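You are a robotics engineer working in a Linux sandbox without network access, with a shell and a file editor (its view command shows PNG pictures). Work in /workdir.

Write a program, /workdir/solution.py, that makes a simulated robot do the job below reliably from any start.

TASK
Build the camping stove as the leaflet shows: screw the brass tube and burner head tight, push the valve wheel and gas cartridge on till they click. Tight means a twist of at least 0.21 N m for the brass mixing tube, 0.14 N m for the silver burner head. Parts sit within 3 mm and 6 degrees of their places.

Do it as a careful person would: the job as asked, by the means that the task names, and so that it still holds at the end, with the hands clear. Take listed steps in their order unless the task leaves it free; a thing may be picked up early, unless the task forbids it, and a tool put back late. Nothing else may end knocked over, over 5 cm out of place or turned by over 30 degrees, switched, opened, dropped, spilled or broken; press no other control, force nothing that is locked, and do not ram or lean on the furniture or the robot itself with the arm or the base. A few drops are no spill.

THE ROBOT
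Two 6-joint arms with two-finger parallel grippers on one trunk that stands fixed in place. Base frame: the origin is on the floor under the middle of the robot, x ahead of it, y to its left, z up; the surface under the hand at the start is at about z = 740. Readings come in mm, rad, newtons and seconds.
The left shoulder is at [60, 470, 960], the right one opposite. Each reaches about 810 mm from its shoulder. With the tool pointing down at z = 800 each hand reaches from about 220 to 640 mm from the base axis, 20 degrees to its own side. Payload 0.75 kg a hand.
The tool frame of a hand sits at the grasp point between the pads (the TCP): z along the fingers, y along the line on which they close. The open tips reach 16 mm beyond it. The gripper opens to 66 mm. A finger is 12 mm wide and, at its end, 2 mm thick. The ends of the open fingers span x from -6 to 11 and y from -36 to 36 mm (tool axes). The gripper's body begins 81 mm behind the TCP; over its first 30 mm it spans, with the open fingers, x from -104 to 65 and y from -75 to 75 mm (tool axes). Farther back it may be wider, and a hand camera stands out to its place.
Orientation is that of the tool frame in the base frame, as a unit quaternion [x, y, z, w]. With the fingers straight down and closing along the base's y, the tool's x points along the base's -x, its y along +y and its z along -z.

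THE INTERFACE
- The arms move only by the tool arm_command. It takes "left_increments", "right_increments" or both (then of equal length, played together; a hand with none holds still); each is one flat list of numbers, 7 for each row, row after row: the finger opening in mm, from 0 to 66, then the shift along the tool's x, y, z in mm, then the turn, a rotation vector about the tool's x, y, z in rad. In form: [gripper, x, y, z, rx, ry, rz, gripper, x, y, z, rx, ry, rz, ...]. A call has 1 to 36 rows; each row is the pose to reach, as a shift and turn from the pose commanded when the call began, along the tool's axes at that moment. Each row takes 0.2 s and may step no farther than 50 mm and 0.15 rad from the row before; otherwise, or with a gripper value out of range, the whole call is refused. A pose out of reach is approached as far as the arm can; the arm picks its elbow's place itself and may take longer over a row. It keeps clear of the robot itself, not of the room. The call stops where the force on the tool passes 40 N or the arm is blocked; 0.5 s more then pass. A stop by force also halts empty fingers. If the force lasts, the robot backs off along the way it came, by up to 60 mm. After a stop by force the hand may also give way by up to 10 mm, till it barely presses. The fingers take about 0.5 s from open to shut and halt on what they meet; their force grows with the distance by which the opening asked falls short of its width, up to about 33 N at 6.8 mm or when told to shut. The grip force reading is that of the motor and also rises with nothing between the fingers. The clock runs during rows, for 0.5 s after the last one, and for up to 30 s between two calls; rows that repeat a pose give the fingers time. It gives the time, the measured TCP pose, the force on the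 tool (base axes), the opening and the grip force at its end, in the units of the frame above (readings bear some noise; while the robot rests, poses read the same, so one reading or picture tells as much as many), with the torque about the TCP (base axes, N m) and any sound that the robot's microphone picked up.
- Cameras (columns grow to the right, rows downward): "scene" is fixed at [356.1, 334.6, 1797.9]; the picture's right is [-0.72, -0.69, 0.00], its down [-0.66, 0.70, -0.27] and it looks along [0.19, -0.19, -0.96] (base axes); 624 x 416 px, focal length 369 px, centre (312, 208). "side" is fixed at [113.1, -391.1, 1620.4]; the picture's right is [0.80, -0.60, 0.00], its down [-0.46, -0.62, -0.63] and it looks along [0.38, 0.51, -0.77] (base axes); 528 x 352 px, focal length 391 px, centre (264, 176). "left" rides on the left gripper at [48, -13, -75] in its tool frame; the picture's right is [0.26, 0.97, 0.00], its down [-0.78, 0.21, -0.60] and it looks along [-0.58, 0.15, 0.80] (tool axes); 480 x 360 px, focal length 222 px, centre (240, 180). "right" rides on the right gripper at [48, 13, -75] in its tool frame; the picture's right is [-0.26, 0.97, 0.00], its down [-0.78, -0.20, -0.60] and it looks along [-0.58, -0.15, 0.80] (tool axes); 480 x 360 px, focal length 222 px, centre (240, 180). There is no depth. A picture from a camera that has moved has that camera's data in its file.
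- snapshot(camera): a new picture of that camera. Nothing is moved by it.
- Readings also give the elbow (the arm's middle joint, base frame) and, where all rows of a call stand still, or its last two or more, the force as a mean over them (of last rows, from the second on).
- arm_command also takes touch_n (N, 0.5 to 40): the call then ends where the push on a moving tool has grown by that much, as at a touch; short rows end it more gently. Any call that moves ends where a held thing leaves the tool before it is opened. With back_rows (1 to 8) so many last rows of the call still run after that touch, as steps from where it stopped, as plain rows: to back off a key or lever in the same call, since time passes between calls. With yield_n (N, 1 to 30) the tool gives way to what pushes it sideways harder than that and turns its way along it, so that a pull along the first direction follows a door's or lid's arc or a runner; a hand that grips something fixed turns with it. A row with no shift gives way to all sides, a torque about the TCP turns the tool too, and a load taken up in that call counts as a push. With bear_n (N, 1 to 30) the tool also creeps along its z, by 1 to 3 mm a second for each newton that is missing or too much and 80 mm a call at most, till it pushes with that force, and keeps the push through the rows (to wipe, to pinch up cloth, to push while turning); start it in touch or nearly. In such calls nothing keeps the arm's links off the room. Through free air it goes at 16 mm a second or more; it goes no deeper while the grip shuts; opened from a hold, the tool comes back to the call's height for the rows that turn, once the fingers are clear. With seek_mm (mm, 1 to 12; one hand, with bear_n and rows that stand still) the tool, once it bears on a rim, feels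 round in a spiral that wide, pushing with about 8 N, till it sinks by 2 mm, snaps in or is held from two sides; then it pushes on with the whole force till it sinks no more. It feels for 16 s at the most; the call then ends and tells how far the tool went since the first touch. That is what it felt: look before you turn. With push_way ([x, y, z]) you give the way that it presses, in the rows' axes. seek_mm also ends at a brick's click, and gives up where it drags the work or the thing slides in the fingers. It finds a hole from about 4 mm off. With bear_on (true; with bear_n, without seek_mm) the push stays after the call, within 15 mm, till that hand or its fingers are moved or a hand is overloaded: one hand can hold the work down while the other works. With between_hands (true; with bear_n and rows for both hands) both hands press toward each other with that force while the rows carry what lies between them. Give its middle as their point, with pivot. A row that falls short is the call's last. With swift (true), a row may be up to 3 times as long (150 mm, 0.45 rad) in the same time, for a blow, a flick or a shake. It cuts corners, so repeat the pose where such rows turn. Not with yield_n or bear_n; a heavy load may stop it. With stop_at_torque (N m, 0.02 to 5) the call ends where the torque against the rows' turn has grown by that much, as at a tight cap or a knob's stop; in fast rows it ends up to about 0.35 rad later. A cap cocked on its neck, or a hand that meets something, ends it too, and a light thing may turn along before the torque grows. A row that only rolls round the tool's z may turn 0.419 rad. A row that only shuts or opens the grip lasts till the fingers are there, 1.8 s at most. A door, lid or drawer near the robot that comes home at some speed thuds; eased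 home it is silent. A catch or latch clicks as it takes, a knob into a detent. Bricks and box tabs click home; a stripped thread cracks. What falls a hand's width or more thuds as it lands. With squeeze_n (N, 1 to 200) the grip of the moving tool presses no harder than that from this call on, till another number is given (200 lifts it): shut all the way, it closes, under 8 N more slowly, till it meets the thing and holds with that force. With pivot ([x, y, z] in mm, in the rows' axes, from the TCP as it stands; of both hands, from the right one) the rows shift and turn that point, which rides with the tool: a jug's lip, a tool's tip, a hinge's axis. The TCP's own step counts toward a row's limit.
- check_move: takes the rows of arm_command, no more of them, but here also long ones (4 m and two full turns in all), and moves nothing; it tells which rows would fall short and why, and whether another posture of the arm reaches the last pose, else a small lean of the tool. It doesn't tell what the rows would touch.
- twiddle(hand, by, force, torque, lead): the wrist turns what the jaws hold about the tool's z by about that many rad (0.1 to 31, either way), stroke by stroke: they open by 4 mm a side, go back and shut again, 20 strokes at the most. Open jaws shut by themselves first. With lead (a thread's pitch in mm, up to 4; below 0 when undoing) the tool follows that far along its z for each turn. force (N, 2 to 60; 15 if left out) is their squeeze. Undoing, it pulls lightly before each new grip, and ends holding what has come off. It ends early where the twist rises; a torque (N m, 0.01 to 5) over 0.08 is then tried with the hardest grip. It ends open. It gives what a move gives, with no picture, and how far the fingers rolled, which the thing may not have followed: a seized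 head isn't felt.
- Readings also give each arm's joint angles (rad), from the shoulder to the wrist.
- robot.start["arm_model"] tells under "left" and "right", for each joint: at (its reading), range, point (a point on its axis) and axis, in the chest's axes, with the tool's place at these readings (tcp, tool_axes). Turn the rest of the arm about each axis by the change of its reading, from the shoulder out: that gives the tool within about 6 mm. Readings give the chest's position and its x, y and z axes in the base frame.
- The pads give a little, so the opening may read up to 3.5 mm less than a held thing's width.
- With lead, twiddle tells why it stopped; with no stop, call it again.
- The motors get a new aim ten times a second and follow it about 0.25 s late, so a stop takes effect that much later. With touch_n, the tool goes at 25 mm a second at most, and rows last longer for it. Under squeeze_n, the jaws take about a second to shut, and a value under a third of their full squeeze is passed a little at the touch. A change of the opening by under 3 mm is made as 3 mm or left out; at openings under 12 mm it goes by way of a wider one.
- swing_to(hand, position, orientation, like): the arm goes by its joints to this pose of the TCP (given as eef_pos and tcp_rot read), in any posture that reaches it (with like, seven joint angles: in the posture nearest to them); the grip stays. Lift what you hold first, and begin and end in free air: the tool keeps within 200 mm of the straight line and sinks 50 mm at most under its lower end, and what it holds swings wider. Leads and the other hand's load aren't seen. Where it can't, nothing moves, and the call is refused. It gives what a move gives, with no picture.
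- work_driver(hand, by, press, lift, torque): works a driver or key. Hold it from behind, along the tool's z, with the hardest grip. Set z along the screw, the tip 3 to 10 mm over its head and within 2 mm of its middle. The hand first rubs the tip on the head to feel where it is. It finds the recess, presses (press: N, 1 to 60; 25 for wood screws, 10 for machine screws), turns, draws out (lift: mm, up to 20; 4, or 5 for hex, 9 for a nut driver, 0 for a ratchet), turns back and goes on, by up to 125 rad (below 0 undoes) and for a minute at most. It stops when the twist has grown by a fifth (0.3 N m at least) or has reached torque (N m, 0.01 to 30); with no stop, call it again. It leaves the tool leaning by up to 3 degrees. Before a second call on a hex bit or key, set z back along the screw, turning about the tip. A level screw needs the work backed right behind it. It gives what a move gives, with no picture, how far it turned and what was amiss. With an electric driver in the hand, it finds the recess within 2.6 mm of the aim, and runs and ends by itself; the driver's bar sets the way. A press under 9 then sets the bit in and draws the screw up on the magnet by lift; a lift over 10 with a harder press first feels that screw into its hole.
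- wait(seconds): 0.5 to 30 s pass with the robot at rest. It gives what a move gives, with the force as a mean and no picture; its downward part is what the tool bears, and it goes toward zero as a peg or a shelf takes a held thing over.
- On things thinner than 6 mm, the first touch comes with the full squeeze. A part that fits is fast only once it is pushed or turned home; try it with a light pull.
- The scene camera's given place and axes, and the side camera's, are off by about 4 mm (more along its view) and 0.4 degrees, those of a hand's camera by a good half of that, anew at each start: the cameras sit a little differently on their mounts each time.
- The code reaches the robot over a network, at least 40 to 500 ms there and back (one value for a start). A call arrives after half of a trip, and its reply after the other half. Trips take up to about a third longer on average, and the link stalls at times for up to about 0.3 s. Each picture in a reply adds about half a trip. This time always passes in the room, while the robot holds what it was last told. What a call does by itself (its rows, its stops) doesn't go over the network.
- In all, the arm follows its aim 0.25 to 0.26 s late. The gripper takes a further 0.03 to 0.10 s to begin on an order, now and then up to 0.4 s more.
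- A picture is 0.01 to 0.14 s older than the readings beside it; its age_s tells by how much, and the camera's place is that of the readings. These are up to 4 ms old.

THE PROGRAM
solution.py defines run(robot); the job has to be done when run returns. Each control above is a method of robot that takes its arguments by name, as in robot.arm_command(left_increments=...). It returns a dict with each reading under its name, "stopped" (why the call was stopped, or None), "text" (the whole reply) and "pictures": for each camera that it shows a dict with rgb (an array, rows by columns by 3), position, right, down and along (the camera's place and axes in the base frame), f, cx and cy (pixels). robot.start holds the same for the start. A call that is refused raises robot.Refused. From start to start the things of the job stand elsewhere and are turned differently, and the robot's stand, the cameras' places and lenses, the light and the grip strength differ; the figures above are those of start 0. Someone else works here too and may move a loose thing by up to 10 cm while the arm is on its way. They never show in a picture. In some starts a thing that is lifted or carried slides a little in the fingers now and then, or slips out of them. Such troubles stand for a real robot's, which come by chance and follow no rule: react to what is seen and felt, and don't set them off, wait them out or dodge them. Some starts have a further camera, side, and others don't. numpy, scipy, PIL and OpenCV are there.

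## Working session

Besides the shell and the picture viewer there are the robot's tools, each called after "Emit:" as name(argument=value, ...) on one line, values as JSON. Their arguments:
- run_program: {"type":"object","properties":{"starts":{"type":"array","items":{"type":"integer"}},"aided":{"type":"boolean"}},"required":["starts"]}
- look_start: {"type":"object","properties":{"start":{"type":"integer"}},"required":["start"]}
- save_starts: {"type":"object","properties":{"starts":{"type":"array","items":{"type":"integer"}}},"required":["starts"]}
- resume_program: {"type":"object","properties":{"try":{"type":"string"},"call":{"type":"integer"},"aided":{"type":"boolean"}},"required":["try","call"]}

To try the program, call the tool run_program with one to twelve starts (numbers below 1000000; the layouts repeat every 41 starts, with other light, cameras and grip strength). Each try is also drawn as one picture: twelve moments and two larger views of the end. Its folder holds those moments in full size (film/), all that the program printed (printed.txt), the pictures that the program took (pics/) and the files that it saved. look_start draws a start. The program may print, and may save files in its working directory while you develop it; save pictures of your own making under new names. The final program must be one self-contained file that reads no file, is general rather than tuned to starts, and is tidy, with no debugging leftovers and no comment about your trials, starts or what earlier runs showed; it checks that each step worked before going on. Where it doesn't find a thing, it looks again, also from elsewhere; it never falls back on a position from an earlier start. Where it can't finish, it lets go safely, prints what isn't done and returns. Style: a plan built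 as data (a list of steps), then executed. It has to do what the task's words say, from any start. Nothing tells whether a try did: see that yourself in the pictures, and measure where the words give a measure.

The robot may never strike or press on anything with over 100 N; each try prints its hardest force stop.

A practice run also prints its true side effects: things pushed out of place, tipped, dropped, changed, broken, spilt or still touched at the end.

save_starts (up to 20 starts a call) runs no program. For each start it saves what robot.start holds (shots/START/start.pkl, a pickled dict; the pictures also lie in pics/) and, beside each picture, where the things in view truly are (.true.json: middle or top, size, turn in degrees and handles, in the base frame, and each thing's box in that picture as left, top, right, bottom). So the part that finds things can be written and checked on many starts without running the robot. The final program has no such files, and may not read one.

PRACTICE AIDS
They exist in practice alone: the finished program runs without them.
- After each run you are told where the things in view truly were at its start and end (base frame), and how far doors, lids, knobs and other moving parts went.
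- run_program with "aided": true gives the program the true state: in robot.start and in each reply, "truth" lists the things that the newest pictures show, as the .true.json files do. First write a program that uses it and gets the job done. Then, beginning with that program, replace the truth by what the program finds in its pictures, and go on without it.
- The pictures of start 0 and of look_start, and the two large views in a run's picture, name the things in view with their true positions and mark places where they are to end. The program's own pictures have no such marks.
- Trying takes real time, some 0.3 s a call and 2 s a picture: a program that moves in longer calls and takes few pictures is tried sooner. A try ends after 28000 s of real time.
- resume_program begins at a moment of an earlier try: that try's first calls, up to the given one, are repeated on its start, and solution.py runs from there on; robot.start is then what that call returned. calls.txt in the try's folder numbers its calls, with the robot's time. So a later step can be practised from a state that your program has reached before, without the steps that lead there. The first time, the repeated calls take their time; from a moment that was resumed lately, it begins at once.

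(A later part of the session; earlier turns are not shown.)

```bash
cd /workdir && ls && cp -r src old/src14 && wc -l src/*.py && grep most runs/050*/notes.txt | head -60; cat mkfinal.py
```

```text
ba.py
ba_body.py
ba_dish.py
ba_finger.py
ba_plate.py
dev.py
dv.py
ed.py
ins.py
mk.sh
mk2.sh
mkall.sh
mkfinal.py
mock.py
mont.py
old
ortho.py
p.py
pics
rev.py
runs
shots
solution.py
src
start0
summ.py
t.py
t10.py
t11.py
t12.py
t13.py
t14.py
t15.py
t16.py
t17.py
t18.py
t19.py
t2.py
t20.py
t21.py
t22.py
t23.py
t24.py
t25.py
t26.py
t27.py
t28.py
t29.py
t3.py
t30.py
t31.py
t32.py
t33.py
t34.py
t35.py
t36.py
t37.py
t38.py
t39.py
t4.py
t40.py
t41.py
t42.py
t43.py
t44.py
t45.py
t46.py
t47.py
t48.py
t49.py
t5.py
t6.py
t7.py
t8.py
t9.py
v
vf.py
   226 src/a_geom.py
   172 src/b_vis.py
    78 src/c_kin.py
   124 src/d_things.py
     1 src/e0.py
     1 src/e14.py
    45 src/e15.py
    17 src/e16.py
    17 src/e17.py
    26 src/e18.py
    15 src/e19.py
     9 src/e20.py
    12 src/e21.py
     6 src/e22.py
   319 src/e_arm.py
    41 src/explib.py
   255 src/f_bench.py
   259 src/g_grasp.py
   193 src/h_find.py
   523 src/i_skill.py
   230 src/j_plan.py
    65 src/x_dev.py
    49 src/x_exp.py
  2683 total
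runs/050_start697/notes.txt:[862] most 0.27
runs/050_start697/notes.txt:[1208] most 0.38
runs/050_start698/notes.txt:[951] most 0.27
runs/050_start698/notes.txt:[1366] most 0.34
runs/050_start699/notes.txt:[782] most 0.28
runs/050_start699/notes.txt:[1131] most 0.43
runs/050_start702/notes.txt:[994] most 0.26
runs/050_start702/notes.txt:[1306] most 0.41
runs/050_start704/notes.txt:[913] most 0.23
runs/050_start704/notes.txt:[1286] most 0.38
runs/050_start705/notes.txt:[1010] most 0.22
runs/050_start705/notes.txt:[1449] most 0.39
runs/050_start706/notes.txt:[1173] most 0.24
runs/050_start706/notes.txt:[1664] most 0.35
runs/050_start707/notes.txt:[1043] most 0.24
runs/050_start707/notes.txt:[1543] most 0.37
runs/050_start709/notes.txt:[849] most 0.3
runs/050_start709/notes.txt:[1231] most 0.42
runs/050_start712/notes.txt:[829] most 0.29
runs/050_start712/notes.txt:[1118] most 0.33
runs/050_start717/notes.txt:[823] most 0.28
runs/050_start717/notes.txt:[1176] most 0.38
runs/050_start722/notes.txt:[770] most 0.26
runs/050_start722/notes.txt:[1185] most 0.62
"""builds the tidy solution.py: no dev hooks"""
import glob,re,sys
head='''"""Builds the camping stove as its leaflet shows.

The parts are found by fitting their edges to the cameras' pictures. The same pictures teach each arm how its
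readings err. PLAN, near the end, lists the leaflet's steps; run carries them out and checks each of them.
"""
'''
s=head+''.join(open(f).read() for f in sorted(glob.glob('/workdir/src/[a-k]_*.py')))
s=''.join(l for l in s.splitlines(True) if not re.match(r'\s*(NOTE|TRACE|PEEK)\(',l))
assert not re.search('NOTE|TRACE|PEEK|pickle|open\(',s)
compile(s,'solution.py','exec')
open(sys.argv[1] if len(sys.argv)>1 else '/workdir/solution.py','w').write(s)
```

```bash
cd /workdir && python mkfinal.py v/final.py && wc v/final.py && sed -n 1,330p v/final.py
```

```text
  2349  14436 115451 v/final.py
"""Builds the camping stove as its leaflet shows.

The parts are found by fitting their edges to the cameras' pictures. The same pictures teach each arm how its
readings err. PLAN, near the end, lists the leaflet's steps; run carries them out and checks each of them.
"""
import itertools
import re
from collections import namedtuple
from contextlib import contextmanager, suppress
from functools import cached_property, lru_cache

import cv2
import numpy as np
from scipy.linalg import block_diag
from scipy.spatial import ConvexHull
from scipy.spatial.transform import Rotation

# ---------------------------------------------------------------- poses (4 x 4, mm and rad)
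EX, EY, EZ = np.eye(3)
DEG = np.pi / 180


def unit(v):
    return np.asarray(v, float) / np.linalg.norm(v)


def rot(v):
    """Rotation matrix of a rotation vector."""
    return cv2.Rodrigues(np.asarray(v, float))[0]


def rotvec(R):
    return Rotation.from_matrix(R[:3, :3]).as_rotvec()


def pose(p=(0, 0, 0), R=None):
    T = np.eye(4)
    T[:3, 3] = p
    if R is not None:
        T[:3, :3] = R
    return T


def shift(x=0.0, y=0.0, z=0.0):
    return pose((x, y, z))


def turn(axis, angle):
    return pose(R=rot(np.asarray(axis) * angle))


def nudge(x):
    """Pose of a shift x[:3] and a rotation vector x[3:6]."""
    return pose(x[:3], rot(x[3:6]))


def gap(A, B):
    """Shift and rotation vector that lead from A to B, in the axes of A."""
    D = inv(A) @ B
    return np.r_[D[:3, 3], rotvec(D)]


def inv(T):
    return pose(-T[:3, :3].T @ T[:3, 3], T[:3, :3].T)


def put(T, points):
    return np.asarray(points, float) @ T[:3, :3].T + T[:3, 3]


def wrap(a, period=2 * np.pi):
    return (a + period / 2) % period - period / 2


def ring(radius, n, z=0.0, phase=0.0):
    a = phase + np.arange(n) * 2 * np.pi / n
    return np.c_[radius * np.cos(a), radius * np.sin(a), np.full(n, z)]


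def oblong(x, y, z):
    """Corners of a level rectangle with half sides x and y."""
    return np.array([[x, y, z], [-x, y, z], [-x, -y, z], [x, -y, z]], float)


# ---------------------------------------------------------------- shapes
class Shape:
    """A rigid form: edges and round sides that show, and convex blocks that hide and collide."""

    def __init__(self, step=2.5):
        self.step = step
        self.edges = np.zeros((0, 2, 3))
        self.cones = []
        self.blocks = []
        self.skin = np.zeros((0, 3))

    def _points(self, points, tangents):
        self.edges = np.concatenate([self.edges, np.stack([points, tangents], 1)])
        return self

    def line(self, a, b):
        a, b = np.asarray(a, float), np.asarray(b, float)
        n = max(1, int(np.linalg.norm(b - a) / self.step + 0.137))
        t = (np.arange(n)[:, None] + 0.75) / (n + 0.5)
        return self._points(a + t * (b - a), np.tile(unit(b - a), (n, 1)))

    def loop(self, corners):
        for a, b in zip(corners, np.roll(corners, -1, 0)):
            self.line(a, b)
        return self

    def circle(self, radius, z):
        n = max(10, int(2 * np.pi * radius / self.step + 0.137))
        return self._points(ring(radius, n, z), ring(1, n, 0, np.pi / 2))

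    def block(self, *corners):
        corners = np.vstack(corners)
        hull = ConvexHull(corners)
        middle = corners.mean(0)
        radius = np.linalg.norm(corners - middle, axis=1).max()
        planes, skin, step = list(hull.equations), [self.skin, corners], max(3.0, radius / 10)
        for face, (ends, others) in enumerate(zip(hull.simplices, hull.neighbors)):
            for k, other in enumerate(others):
                one, two = hull.equations[[face, other]]
                if other > face and one[:3] @ two[:3] < 0.9999:
                    a, b = corners[np.delete(ends, k)]
                    skin.append(np.linspace(a, b, int(np.linalg.norm(b - a) / step) + 2)[1:-1])
                    if one[:3] @ two[:3] < -0.5:  # a plane across a sharp edge keeps distances true
                        planes.append((one + two) / np.linalg.norm((one + two)[:3]))
        self.blocks.append((np.unique(np.round(planes, 4), axis=0), middle, radius))
        self.skin = np.vstack(skin)
        return self

    def prism(self, top, foot, foot_edges=True):
        self.loop(top).block(top, foot)
        for a, b in zip(top, foot):
            self.line(a, b)
        return self.loop(foot) if foot_edges else self

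    def box(self, x, y, z, foot_edges=True):
        """A box between the given pairs of bounds."""
        flat = np.array([[x[1], y[1]], [x[0], y[1]], [x[0], y[0]], [x[1], y[0]]], float)
        return self.prism(np.c_[flat, [z[1]] * 4], np.c_[flat, [z[0]] * 4], foot_edges)

    def rounded_box(self, x, y, z, r):
        """A box with rounded edges, which show only where they are its outline."""
        low, high = np.array([x, y, z], float).T + [[r], [-r]]
        inner = np.array([[a, b, c] for a in (low[0], high[0]) for b in (low[1], high[1]) for c in (low[2], high[2])])
        for i, j in [(i, i + k) for k in (1, 2, 4) for i in range(8) if not i & k]:
            self.cones.append((inner[i], r, inner[j], r))
        return self.block(*[inner + r * np.sign(inner - inner.mean(0)) * d for d in np.eye(3)])

    def cone(self, r0, z0, r1, z1, rims=(True, True), solid=True):
        """A round piece about z, with its two rims as edges."""
        self.cones.append((np.array([0, 0, z0], float), r0, np.array([0, 0, z1], float), r1))
        for r, z, shown in ((r0, z0, rims[0]), (r1, z1, rims[1])):
            if shown:
                self.circle(r, z)
        n = 16 if max(r0, r1) < 25 else 32
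        return self.block(ring(r0, n, z0), ring(r1, n, z1)) if solid else self

    def add(self, other, T=np.eye(4), edges=True):
        R = T[:3, :3]
        if edges:
            self._points(put(T, other.edges[:, 0]), other.edges[:, 1] @ R.T)
            self.cones += [(put(T, a), ra, put(T, b), rb) for a, ra, b, rb in other.cones]
        for planes, middle, radius in other.blocks:
            n = planes[:, :3] @ R.T
            self.blocks.append((np.c_[n, planes[:, 3] - n @ T[:3, 3]], put(T, middle), radius))
        self.skin = np.vstack([self.skin, put(T, other.skin)])
        return self

    def outline(self, eye):
        """Edge points and tangents, with the outlines of the round sides as seen from eye."""
        extra = Shape(self.step)
        for a, ra, b, rb in self.cones:
            height = np.linalg.norm(b - a)
            axis = (b - a) / height
            along = (eye - a) @ axis
            out = eye - a - along * axis
            c = (ra + (rb - ra) * along / height) / max(np.linalg.norm(out), 1e-6)
            if abs(c) < 0.98:
                for sign in (1, -1):
                    d = c * unit(out) + sign * np.sqrt(1 - c * c) * np.cross(axis, unit(out))
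                    extra.line(a + ra * d, b + rb * d)
        both = np.concatenate([self.edges, extra.edges])
        return both[:, 0], both[:, 1]

    def hides(self, eye, points, grow=-0.15):
        """Which of the points lie behind or in a block, grown by so many mm, as seen from eye."""
        hidden = np.zeros(len(points), bool)
        rays = points - eye
        lengths = np.linalg.norm(rays, axis=1)
        for planes, middle, radius in self.blocks:
            radius += 2 * abs(grow)
            along = rays @ (middle - eye) / lengths
            near = np.flatnonzero(~hidden & ((middle - eye) @ (middle - eye) - along ** 2 < radius ** 2))
            if not len(near):
                continue
            start = planes[:, :3] @ eye + planes[:, 3] - grow
            slope = rays[near] @ planes[:, :3].T
            slope[np.abs(slope) < 1e-9] = 1e-9
            t = -start / slope
            enter = np.where(slope < 0, t, 0).max(1).clip(0)
            hidden[near] = enter < np.where(slope > 0, t, 1).min(1).clip(None, 1)
        return hidden

    def distance(self, points, limit):
        """How far the nearest of the points is from the blocks, up to limit; negative inside."""
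        for planes, middle, radius in self.blocks:
            near = points[((points - middle) ** 2).sum(1) < (radius + max(limit, 0)) ** 2]
            if len(near):
                limit = min(limit, (near @ planes[:, :3].T + planes[:, 3]).max(1).min())
        return limit

    @cached_property
    def ball(self):
        """Middle and radius of a sphere round the blocks."""
        middle = (self.skin.min(0) + self.skin.max(0)) / 2
        return middle, np.linalg.norm(self.skin - middle, axis=1).max()


def apart(a, A, b, B, limit):
    """The distance between the shapes a and b in the poses A and B, up to limit."""
    if np.linalg.norm(put(A, a.ball[0]) - put(B, b.ball[0])) > a.ball[1] + b.ball[1] + limit:
        return limit
    for one, other, T in ((a, b, inv(B) @ A), (b, a, inv(A) @ B)):
        points = put(T, one.skin)
        points = points[((points - other.ball[0]) ** 2).sum(1) < (other.ball[1] + max(limit, 0)) ** 2]
        if len(points):
            limit = other.distance(points, limit)
    return limit


# ---------------------------------------------------------------- pictures
class Picture:
    """A camera picture with the means to find edges in it. Camera axes: right, down, along."""

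    def __init__(self, shot):
        self.rgb = np.asarray(shot["rgb"])[..., :3]
        self.f = float(shot["f"])
        self.centre = np.array([shot["cx"] - 0.5, shot["cy"] - 0.5])
        axes = np.array([shot["right"], shot["down"], shot["along"]], float).T
        self.given = pose(shot["position"], Rotation.from_matrix(axes).as_matrix())
        self.size = np.array(self.rgb.shape[1::-1])
        self.smooth = cv2.GaussianBlur(self.rgb.astype(np.float32), (0, 0), 0.6)
        grey = self.rgb.mean(2).astype(np.float32)
        self.grain = float(np.median(np.abs(cv2.Laplacian(grey, cv2.CV_32F)))) / 3
        self._maps = {}

    def project(self, points):
        return self.centre + self.f * points[..., :2] / np.maximum(points[..., 2:], 1.0)

    def ray(self, pixel):
        return np.r_[(np.asarray(pixel) - self.centre) / self.f, 1.0]

    def sample(self, pixels, image=None):
        pixels = pixels.astype(np.float32)
        image = self.smooth if image is None else image
        return cv2.remap(image, pixels[..., 0], pixels[..., 1], cv2.INTER_LINEAR,
                         borderMode=cv2.BORDER_REPLICATE)

    def faint(self, brightness):
        """The change per pixel that is half way to a clear edge."""
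        return 1.0 + 0.7 * self.grain + 0.035 * brightness

    def edge_maps(self, blur):
        """Edge evidence for 8 directions of the edge's normal, spread over blur pixels."""
        if blur not in self._maps:
            gx, gy = (cv2.Sobel(self.smooth, cv2.CV_32F, dx, 1 - dx) / 8 for dx in (1, 0))
            xx, xy, yy = (gx * gx).mean(2), (gx * gy).mean(2), (gy * gy).mean(2)
            angle = 0.5 * np.arctan2(2 * xy, xx - yy)
            power = xx + yy
            power /= power + (1.5 * self.faint(self.smooth.mean(2))) ** 2
            maps = []
            for k in range(8):
                m = (power * np.cos(angle - k * np.pi / 8) ** 8).astype(np.float32)
                m = cv2.GaussianBlur(m, (0, 0), blur) - cv2.GaussianBlur(m, (0, 0), 3 * blur + 3)
                maps.append(m)
            self._maps[blur] = np.array(maps)
        return self._maps[blur]

    def evidence(self, pixels, normals, blur):
        """The evidence for edges with these normals (edge, 2) at these pixels (edge, 2, trial)."""
        bins = np.rint(np.arctan2(normals[:, 1], normals[:, 0]) * 8 / np.pi).astype(int) % 8
        u, v = (np.rint(pixels[:, k]).astype(int).clip(0, self.size[k] - 1) for k in (0, 1))
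        return self.edge_maps(blur)[bins[:, None], v, u]

    def edges_across(self, pixels, normals, reach):
        """Offsets and strengths (0 to 1) of the edges along each normal; strength 0 where none."""
        offsets = np.arange(-reach - 1, reach + 1.01, 0.5)
        tangents = normals[:, ::-1] * [1, -1]
        base = pixels[:, None] + offsets[:, None] * normals[:, None]
        profile = sum(self.sample(base + t * tangents[:, None]) for t in (-1.6, -0.8, 0, 0.8, 1.6)) / 5
        change = np.sqrt(((profile[:, 2:] - profile[:, :-2]) ** 2).mean(2))
        a, b, c = change[:, :-2], change[:, 1:-1], change[:, 2:]
        peak = (b > a) & (b >= c)
        where = offsets[2:-2] + 0.25 * (c - a) / np.maximum(2 * b - a - c, 1e-6) * peak
        strength = b ** 2 / (b ** 2 + self.faint(profile[:, 2:-2].mean(2)) ** 2)
        nearby = cv2.dilate(b, np.ones((1, 11), np.uint8))
        return where, strength * peak * (b / np.maximum(nearby, 1e-6))


class Fit:
    """Fits a shape to the edges in a picture.

    The shape's pose in the camera is T @ nudge(x), where x is expected near zero with the
    covariance prior. screens lists what may hide it, as (shape, pose in the camera, margin).
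    """

    def __init__(self, picture, shape, T, prior, screens=()):
        self.picture, self.shape, self.start, self.screens = picture, shape, T, screens
        self.prior = self.cov = prior
        self.stiffness = np.linalg.inv(prior)
        self.x = np.zeros(6)
        self.support, self.count = 0.0, 0

    @property
    def T(self):
        return self.start @ nudge(self.x)

    @property
    def surprise(self):
        """How many standard deviations the result lies from what was expected."""
        return np.sqrt(self.x @ self.stiffness @ self.x)

    @property
    def merit(self):
        return self.support * (self.count > 20) - 0.005 * self.surprise

    def visible(self):/workdir/mkfinal.py:11: SyntaxWarning: invalid escape sequence '\('
  assert not re.search('NOTE|TRACE|PEEK|pickle|open\(',s)
```

```bash
cd /workdir && sed -n 331,720p v/final.py
```

```text
        """The edge points in view, with their tangents."""
        picture, T = self.picture, self.T
        eye = inv(T)[:3, 3]
        points, tangents = self.shape.outline(eye)
        local = put(T, points)
        pixels = picture.project(local)
        keep = (local[:, 2] > 25) & (pixels > 4).all(1) & (pixels < picture.size - 5).all(1)
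        keep &= np.abs((tangents @ T[:3, :3].T * local).sum(1)) < 0.97 * np.linalg.norm(local, axis=1)
        # Far edges are thinned to about one point in two pixels.
        density = np.minimum(1, self.shape.step * picture.f / local[keep, 2] / 2)
        keep[keep] = np.diff(np.floor(np.r_[0, np.cumsum(density)])) > 0
        keep[keep] = ~self.shape.hides(eye, points[keep])
        for other, S, margin in self.screens:
            back = inv(S)
            keep[keep] = ~other.hides(back[:3, 3], put(back, local[keep]), margin)
        self.count = int(keep.sum())
        return points[keep], tangents[keep]

    def linear(self, points, tangents):
        """The points' pixels, the normals of their edges, and how the pixels move with x."""
        project, T = self.picture.project, self.T
        pixels = project(put(T, points))
        along = project(put(T, points + 0.01 * tangents)) - pixels
        normals = along[:, ::-1] * [1, -1] / np.maximum(np.linalg.norm(along, axis=1)[:, None], 1e-9)
        slopes = [project(put(self.start @ nudge(self.x + d), points)) - pixels for d in 1e-5 * np.eye(6)]
        return pixels, normals, np.stack(slopes, -1) / 1e-5

    def search(self, tries=600, blurs=(10, 6, 3, 1.5)):
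        """Random search over the prior, from coarse to fine, for the most edge evidence."""
        rng = np.random.default_rng(1)
        scatter = self.prior
        for blur in blurs:
            pixels, normals, slopes = self.linear(*self.visible())
            if self.count < 8:
                break
            if np.median(np.einsum("nij,jk,nik->n", slopes, self.prior, slopes)) < (0.7 * blur) ** 2:
                continue
            pick = rng.permutation(len(pixels))[:300]
            origin = self.x
            for _ in range(4):
                trial = rng.multivariate_normal(self.x, scatter, tries, method="eigh")
                trial[0] = self.x
                at = pixels[pick, :, None] + slopes[pick] @ (trial - origin).T
                score = self.picture.evidence(at, normals[pick], blur).sum(0) * blur / 2
                score -= 0.02 * np.einsum("ni,ij,nj->n", trial, self.stiffness, trial)
                best = trial[np.argsort(-score)[:tries // 16]]
                self.x = best[0]
                away = best - self.x
                scatter = 0.8 * away.T @ away / len(best) + 0.2 * scatter
            scatter = scatter + 0.01 * self.prior
        return self

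    def refine(self, widths=(2, 1.4, 1, 0.7, 0.7)):
        """Robust least squares on the nearest edges, in ever narrower bands."""
        for n, width in enumerate(widths):
            if n % 2 == 0:
                seen = self.visible()
            if self.count < 8:
                self.x, self.cov, self.support = np.zeros(6), self.prior, 0.0
                break
            pixels, normals, slopes = self.linear(*seen)
            where, strength = self.picture.edges_across(pixels, normals, np.ceil(2.5 * width + 1))
            J, step = np.einsum("ni,nij->nj", normals, slopes), np.zeros(6)
            for _ in range(4):
                like = (strength * np.exp(-0.5 * ((where - (J @ step)[:, None]) / width) ** 2)) ** 2
                total = like.sum(1) + 1e-9
                share = total / (total + 0.1)
                weight = share * 0.3 / width ** 2
                self.cov = np.linalg.inv(self.stiffness + J.T @ (weight[:, None] * J))
                step = self.cov @ (J.T @ (weight * (like * where).sum(1) / total) - self.stiffness @ self.x)
            self.x = self.x + step
            self.support = share.mean()
        return self


# ---------------------------------------------------------------- kinematics
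class Chain:
    """One arm: waist, shoulder, elbow, forearm roll, wrist bend, wrist roll."""

    USED = [0, 1, 3, 4, 5, 6]
    CRANK = 0.196  # the upper arm leans forward by this at a reading of zero

    def __init__(self, start, side):
        model = start["arm_model"][side]
        points = np.array(model["point"])
        self.shoulder = np.array(start["chest position"]).round() + points[1]
        self.upper = np.linalg.norm(points[3] - points[1])
        self.fore = np.linalg.norm(points[5] - points[3])
        self.hand = np.linalg.norm(model["tcp"] - points[5])
        mirror = np.sign(model["axis"][0][2])
        self.signs = np.array([mirror, 1, 1, mirror, 1, mirror])
        self.low, self.high = np.array(model["range"])[self.USED].T

    def frames(self, q):
        """The frames of the six joints (each turned by its joint) and of the tool."""
        a = q * self.signs
        steps = [(self.shoulder, EZ), ((0, 0, 0), EY),
                 (self.upper * np.array([np.sin(self.CRANK), 0, np.cos(self.CRANK)]), EY),
                 ((0, 0, self.fore), EZ), ((0, 0, 0), EY), ((0, 0, 0), EZ)]
        T, out = np.eye(4), []
        for (offset, axis), angle in zip(steps, a):
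            T = T @ pose(offset, rot(axis * angle))
            out.append(T)
        return out + [T @ shift(z=self.hand)]

    def tool(self, q):
        return self.frames(q)[-1]

    def jacobian(self, q):
        """Shift of the TCP and turn of the tool (base axes) for each joint."""
        frames = self.frames(q)
        axes = np.array([F[:3, k] * s for F, k, s in zip(frames, (2, 1, 1, 2, 1, 2), self.signs)])
        levers = frames[-1][:3, 3] - np.array([F[:3, 3] for F in frames[:6]])
        return np.vstack([np.cross(axes, levers).T, axes.T])

    def torques(self, q):
        """The torques of the arm's own weight on shoulder and elbow (N m)."""
        frames = self.frames(q)
        reach = np.array([(put(frames[k], (0, 0, z)) - self.shoulder) @ frames[0][:3, 0]
                          for k, z in ((1, 150), (2, 100), (5, 70), (2, 0))])
        return 0.0095 * np.array([reach[:3].sum(), reach[1:3].sum() - 2 * reach[3]])

    def stretch(self, T):
        """Distance from the shoulder to the wrist."""
        return np.linalg.norm(T[:3, 3] - self.hand * T[:3, 2] - self.shoulder)

    def elbow_room(self, q):
        """How far the wrist keeps from the robot's trunk (mm)."""
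        x, y, z = self.frames(q)[4][:3, 3] - self.shoulder
        return min(np.hypot(x, y) - 200, max(x - 120, z - 80))

    def easy(self, q):
        """Whether a posture keeps well off the joints' ends, the trunk and the arm's singular postures."""
        inside = (q > self.low + 0.06).all() and (q < self.high - 0.06).all()
        return inside and q[4] > 0.12 and q[2] > 0.4 and self.elbow_room(q) > 0

    def solve(self, T, near=None):
        """Joint angles for a tool pose, elbow up; a pose too far away gives a straight arm."""
        w = T[:3, 3] - self.hand * T[:3, 2] - self.shoulder
        d = np.linalg.norm(w)
        bend = np.arccos(np.clip((d * d - self.upper ** 2 - self.fore ** 2) / (2 * self.upper * self.fore), -1, 1))
        lean = np.arccos(w[2] / d) - np.arctan2(self.fore * np.sin(bend), self.upper + self.fore * np.cos(bend))
        waist = np.arctan2(w[1], w[0])
        M = (rot(EZ * waist) @ rot(EY * (lean + bend))).T @ T[:3, :3]
        wrist = [np.arctan2(M[1, 2], M[0, 2]), np.arccos(np.clip(M[2, 2], -1, 1)), np.arctan2(M[2, 1], -M[2, 0])]
        q = np.r_[waist, lean - self.CRANK, bend + self.CRANK, wrist] * self.signs
        if near is not None:
            if abs(wrap(q[3] - near[3])) > np.pi / 2:
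                q[3:] = q[3] + np.pi, -q[4], q[5] + np.pi
            q = near + wrap(q - near)
        return q


# ---------------------------------------------------------------- the things (mm)
# The board's frame has its origin on the board under the stove's boss; the racks lie toward +y.
def spun(*profile, rims=None, step=1.5):
    """A round shape from (radius, height) pairs; rims tells which of them show as edges."""
    shape = Shape(step)
    rims = rims or [1] * len(profile)
    for k, ((r0, z0), (r1, z1)) in enumerate(zip(profile, profile[1:])):
        if z1 > z0:
            shape.cone(r0, z0, r1, z1, (False, False))
    for (r, z), shown in zip(profile, rims):
        if shown:
            shape.circle(r, z)
    return shape


def plate(outline, half, pieces):
    """A flat part in the x-z plane, made of convex pieces of its outline."""
    shape = Shape(2.0)
    front, back = (np.insert(np.array(outline, float), 1, y, axis=1) for y in (half, -half))
    for piece in pieces:
        shape.block(front[piece], back[piece])
    for a, b in zip(front, back):
        shape.line(a, b)
    return shape.loop(front).loop(back)


def socket(T, half, mouth, floor):
    """A socket of the dish, whose mouth has the pose T."""
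    top = put(T, oblong(*half, 0))
    foot = top - np.outer((top[:, 2] - floor) / T[2, 2], T[:3, 2])
    return Shape(2.0).prism(top, foot).loop(put(T, oblong(*mouth, 0)))


PETAL_RACKS = [shift(50, 125 + 40 * k) for k in range(6)]
ARM_RACKS = [shift(-95, 190 + 50 * k) for k in range(3)]
PETAL_MOUTHS = [turn(EZ, (30 + 60 * k) * DEG) @ shift(53.45, 0, 13.9) @ turn(EY, 17 * DEG) @ turn(EZ, np.pi / 2)
                for k in range(6)]
ARM_MOUTHS = [turn(EZ, 120 * k * DEG) @ shift(39.6, 0, 14.55) for k in range(3)]


def racks_shape():
    """What is fixed on the board: the stove's nest, the cartridge's rails and the racks."""
    shape = Shape(2.5)
    shape.loop(oblong(66.7, 66.7, 12.45)).loop(oblong(66.7, 66.7, 0)).loop(oblong(56.5, 56.5, 12.45))
    wall = Shape().block(*[oblong(66.7, 5.1, z) + [0, 61.6, 0] for z in (0, 12.45)])
    for k in range(4):
        shape.add(wall, turn(EZ, k * np.pi / 2))
    for x in (93, 137):
        shape.block(*[oblong(3, 55.5, z) + [x, -245, 0] for z in (0, 6)])
    for racks, x, y, z in ((PETAL_RACKS, 14.56, 6.44, 10.36), (ARM_RACKS, 13.66, 7.0, 11.3)):
        for T in racks:
            shape.add(Shape().box((-x, x), (-y, y), (0, z)), T)
    return shape


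def body_shape():
    shape = Shape(2.5).rounded_box((-54, 54), (-54, 54), (0, 38.44), 3.85)
    shape.prism(ring(19.26, 3, 49.2, np.pi / 2), ring(19.26, 3, 38.44, np.pi / 2))
    shape.add(spun((3.67, 49.2), (3.67, 62.7)))
    shape.rounded_box((-13.7, 13.7), (-70, -51), (17.5, 37.1), 1.2)
    shape.rounded_box((-16.8, 16.8), (-107.7, -67.4), (15.6, 52.4), 1.2)
    shape.add(spun((2.9, 52.4), (2.9, 62.5)), shift(y=-94.1))
    return shape.add(spun((22.2, 107.7), (22.2, 120.9), step=2.5), shift(z=33.3) @ turn(EX, np.pi / 2))


def dish_shape():
    """+x points to a corner of the three-cornered hole."""
    shape = spun((64, 0), (64, 3.53), (27.07, 3.53), (27.07, 12), step=2.0).loop(ring(22.7, 3, 12))
    for T in ARM_MOUTHS:
        shape.add(socket(T, (11.9, 4.88), (9.9, 2.87), 3.53))
    for T in PETAL_MOUTHS:
        shape.add(socket(T, (12.45, 4.38), (10.54, 2.33), 3.53))
    return shape


def petal_shape():
    half = [(9, 0), (9, 11.94), (19.93, 11.94), (29.52, 39.8), (21.93, 53.58), (14.65, 58.08)]
    return plate(half + [(-x, z) for x, z in half[::-1]], 1.0, [[0, 1, 10, 11], list(range(2, 10))])


def pot_arm_shape():
    """+x points to the long end."""
    outline = [(-7.93, 0), (7.93, 0), (7.93, 54.6), (33.9, 60.5), (33.9, 68.4), (-12.9, 68.4),
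               (-12.9, 54.6), (-7.93, 54.6)]
    return plate(outline, 1.5, [[0, 1, 2, 7], [2, 3, 4, 5, 6]])


RACKS, BODY, DISH, PETAL, POT_ARM = racks_shape(), body_shape(), dish_shape(), petal_shape(), pot_arm_shape()
BOARD = Shape(2.5).add(Shape(6).box((-165, 165), (-500, 380), (-15, 0), False)).add(RACKS)
TUBE = spun((16, 0), (16, 2.66), (9.8, 2.66), (9.8, 26), (5.4, 26), (5.4, 35))
HEAD = spun((21.1, 0.3), (21.1, 10.8), (12, 13.3), rims=[1, 1, 0])
WHEEL = spun((12.5, 0), (12.5, 14.45), (10.7, 16.85))
CARTRIDGE = spun((16.6, 0), (16.6, 8.6), (26, 13.6), (32, 20.6), (32.5, 29.6), (32.5, 184.6),
                 rims=[1, 1, 0, 0, 1, 1], step=3.0)
CARTRIDGE.circle(32.5, 39.2).circle(32.5, 150.2).circle(32.5, 165.6).circle(32.5, 180.3)  # the label's bands
TABLE = Shape().block(*[oblong(500, 900, z) for z in (-15, -60)])
LEAFLET = Shape().block(oblong(100, 330, -15) + [275, 0, 0], oblong(50, 330, 280) + [345, 0, 0])
WEIGHTS = {DISH: 1.0, CARTRIDGE: 3.2}  # N; the other parts are light


@lru_cache(None)
def finger_shape(opening):
    """Both fingers, in the tool's frame."""
    shape = Shape()
    tip = [(x, y, 17) for x in (-2.5, 9) for y in (0, 2)]
    root = [(-26, 5, -48), (18, 4, -35), (-22, 25, -38), (16, 25, -36), (-26, 25, -75), (20, 25, -75), (-26, 6, -75)]
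    knuckle = [(x, y, z) for x, z in ((16, -33), (27, -44), (27, -60), (16, -75)) for y in (4, 25)]
    for side in (1, -1):
        for corners in (tip + root, knuckle):
            shape.block((np.array(corners) + [0, opening / 2, 0]) * [1, side, 1])
    return shape


@lru_cache(None)
def hand_shape(opening, margin=0):
    """The fingers with the rail, motors and cameras behind them, the latter grown by a margin."""
    shape = Shape().add(finger_shape(opening))
    for xs, y, zs in (((-26, 18), 76, (-72, -100)), ((-42, 24), 26, (-100, -215)),
                      ((-107, -40), 25, (-95, -140)), ((18, 65), 27, (-69, -96))):
        xs, zs = np.add(xs, (-margin, margin)), np.add(zs, (margin, -margin))
        shape.block([(x, side * (y + margin), z) for x in xs for side in (1, -1) for z in zs])
    return shape


# ---------------------------------------------------------------- one arm
DOWN = pose(R=np.diag([-1.0, 1.0, -1.0]))


class Trouble(Exception):
    """Something went wrong that calls for another attempt."""


class Stopped(Trouble):
    """A move was cut short."""


class Arm:
    """An arm that learns how its readings err and how far its joints lag behind their commands.

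    error holds the joints' offsets (6), their give under the arm's weight (2), the shift of the
    board (3), the camera's seat (6), and what is left in the present posture (6).
    """

    LASTING = np.r_[[0.015, 0.02, 0.02, 0.03, 0.035, 0.03], 0.002, 0.004, 8, 8, 6, 1.3, 1.0, 2.5, [0.003] * 3]
    PASSING = np.r_[[0.35] * 3, [0.002] * 3]
    BANDS = np.array([2.7, 14, 5.5, 2.5, 4.5, 3.5]) * 1e-3  # friction holds a joint within these
    SCATTER = np.array([1.1, 1.8, 2.3, 2.2, 3.2, 2.0]) * 1e-3  # and this is how evenly it lands
    STIFFNESS = np.array([70, 265, 227, 60, 105, 10.4])  # N m for each rad by which a joint is held back
    SAG = 0.0024  # rad for each N m of the arm's own weight
    STRENGTH = 12.8  # the most that the shoulder lifts briskly (N m)

    def __init__(self, robot, side, sounds):
        self.robot, self.side, self.sounds, self.reply = robot, side, sounds, robot.start
        self.chain = Chain(robot.start, side)
        self.aim = self.q = self.read()
        self.mount = inv(self.chain.tool(self.q)) @ Picture(robot.start["pictures"][side]).given
        self.parking = self.chain.solve(shift(290, 490 * np.sign(self.chain.shoulder[1]), 1040) @ DOWN)
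        self.board = np.eye(4)
        self.opening, self.squeeze = 66.0, 200
        self.held, self.least_gap, self.haste = None, 0.0, 1.0
        self.error = np.zeros(23)
        self.cov = np.diag(np.r_[self.LASTING, self.PASSING] ** 2)
        self.lag = np.c_[np.zeros(6), self.BANDS]
        self.lag_cov = np.array([np.diag([0.007, 0.25 * band]) ** 2 for band in self.BANDS])
        self.way = np.zeros(6)

    def reading(self, name):
        return np.array(self.reply[f"{self.side}_{name}"])

    @property
    def gap(self):
        return float(self.reading("finger_gap"))

    def read(self):
        """The joint angles, refined by the more finely given position."""
        q = self.reading("joint angles")[Chain.USED]
        J, miss = self.chain.jacobian(q)[:3], self.reading("eef_pos") - self.chain.tool(q)[:3, 3]
        return q + J.T @ np.linalg.solve(J @ J.T + 1e4 * np.eye(3), miss)

    # Where the hand truly is, in the board's frame.
    def offsets(self, q, error):
        return error[:6] + np.r_[0, error[6:8] * self.chain.torques(q), 0, 0, 0]

    def tool(self, q=None, error=None):
        q, error = self.q if q is None else q, self.error if error is None else error
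        T = self.chain.tool(q + self.offsets(q, error))
        return inv(self.board) @ shift(*error[8:11]) @ T @ nudge(error[17:])

    def seat(self, error=None):
        return self.mount @ nudge((self.error if error is None else error)[11:17])

    def camera(self, error=None):
        return self.tool(error=error) @ self.seat(error)

    def viewing(self, point, heading, tilt, distance, row):
        """The tool's pose in which the camera sees a point from that far, in that row of its picture."""
        R = rot(EZ * heading) @ rot(EY * -tilt) @ DOWN[:3, :3]
        return pose(point - R @ put(self.seat(), unit([0, (row - 180) / 222, 1]) * distance), R)

    def bearing(self, point):
        """The direction in which a point lies from the shoulder."""
        x, y, _ = point - put(inv(self.board), self.chain.shoulder)
        return np.arctan2(y, x)

    def distance(self, point):
        """How far a point is from the shoulder."""
        return np.linalg.norm(put(self.board, point) - self.chain.shoulder)

    def solve(self, T, near=None):
        """The readings at which the tool has the pose T, or None where the arm can't take it."""
        goal = shift(*-self.error[8:11]) @ self.board @ T @ inv(nudge(self.error[17:]))
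        if self.chain.stretch(goal) > 603:
            return None
        q = self.chain.solve(goal, near)
        q = q - self.offsets(q, self.error)
        inside = (q > self.chain.low + 0.04).all() and (q < self.chain.high - 0.04).all()
        return q if inside and abs(q[4]) > 0.12 else None

    def expect(self):
        """How the board, as the camera sees it, shifts with the errors."""
        here = self.camera()
        steps = 1e-5 * np.eye(23)
        return np.array([gap(inv(here), inv(self.camera(self.error + d))) for d in steps]).T / 1e-5

    def learn(self, fit, J):
        gain = self.cov @ J.T @ fit.stiffness
        self.error = self.error + gain @ fit.x
        self.cov = self.cov - gain @ (fit.prior - fit.cov) @ gain.T

    def unsettle(self, distance):
        """Allows for the board having slid and turned by about so many mm."""
        self.cov[[0, 8, 9], [0, 8, 9]] += (distance * np.array([0.002, 1.2, 1.2])) ** 2

    # Moving.
    def give(self, q, force, point):
        """By how much the joints give way when a point of the tool exerts a force."""
        J, lever = self.chain.jacobian(q), self.chain.tool(q)[:3, :3] @ point
```

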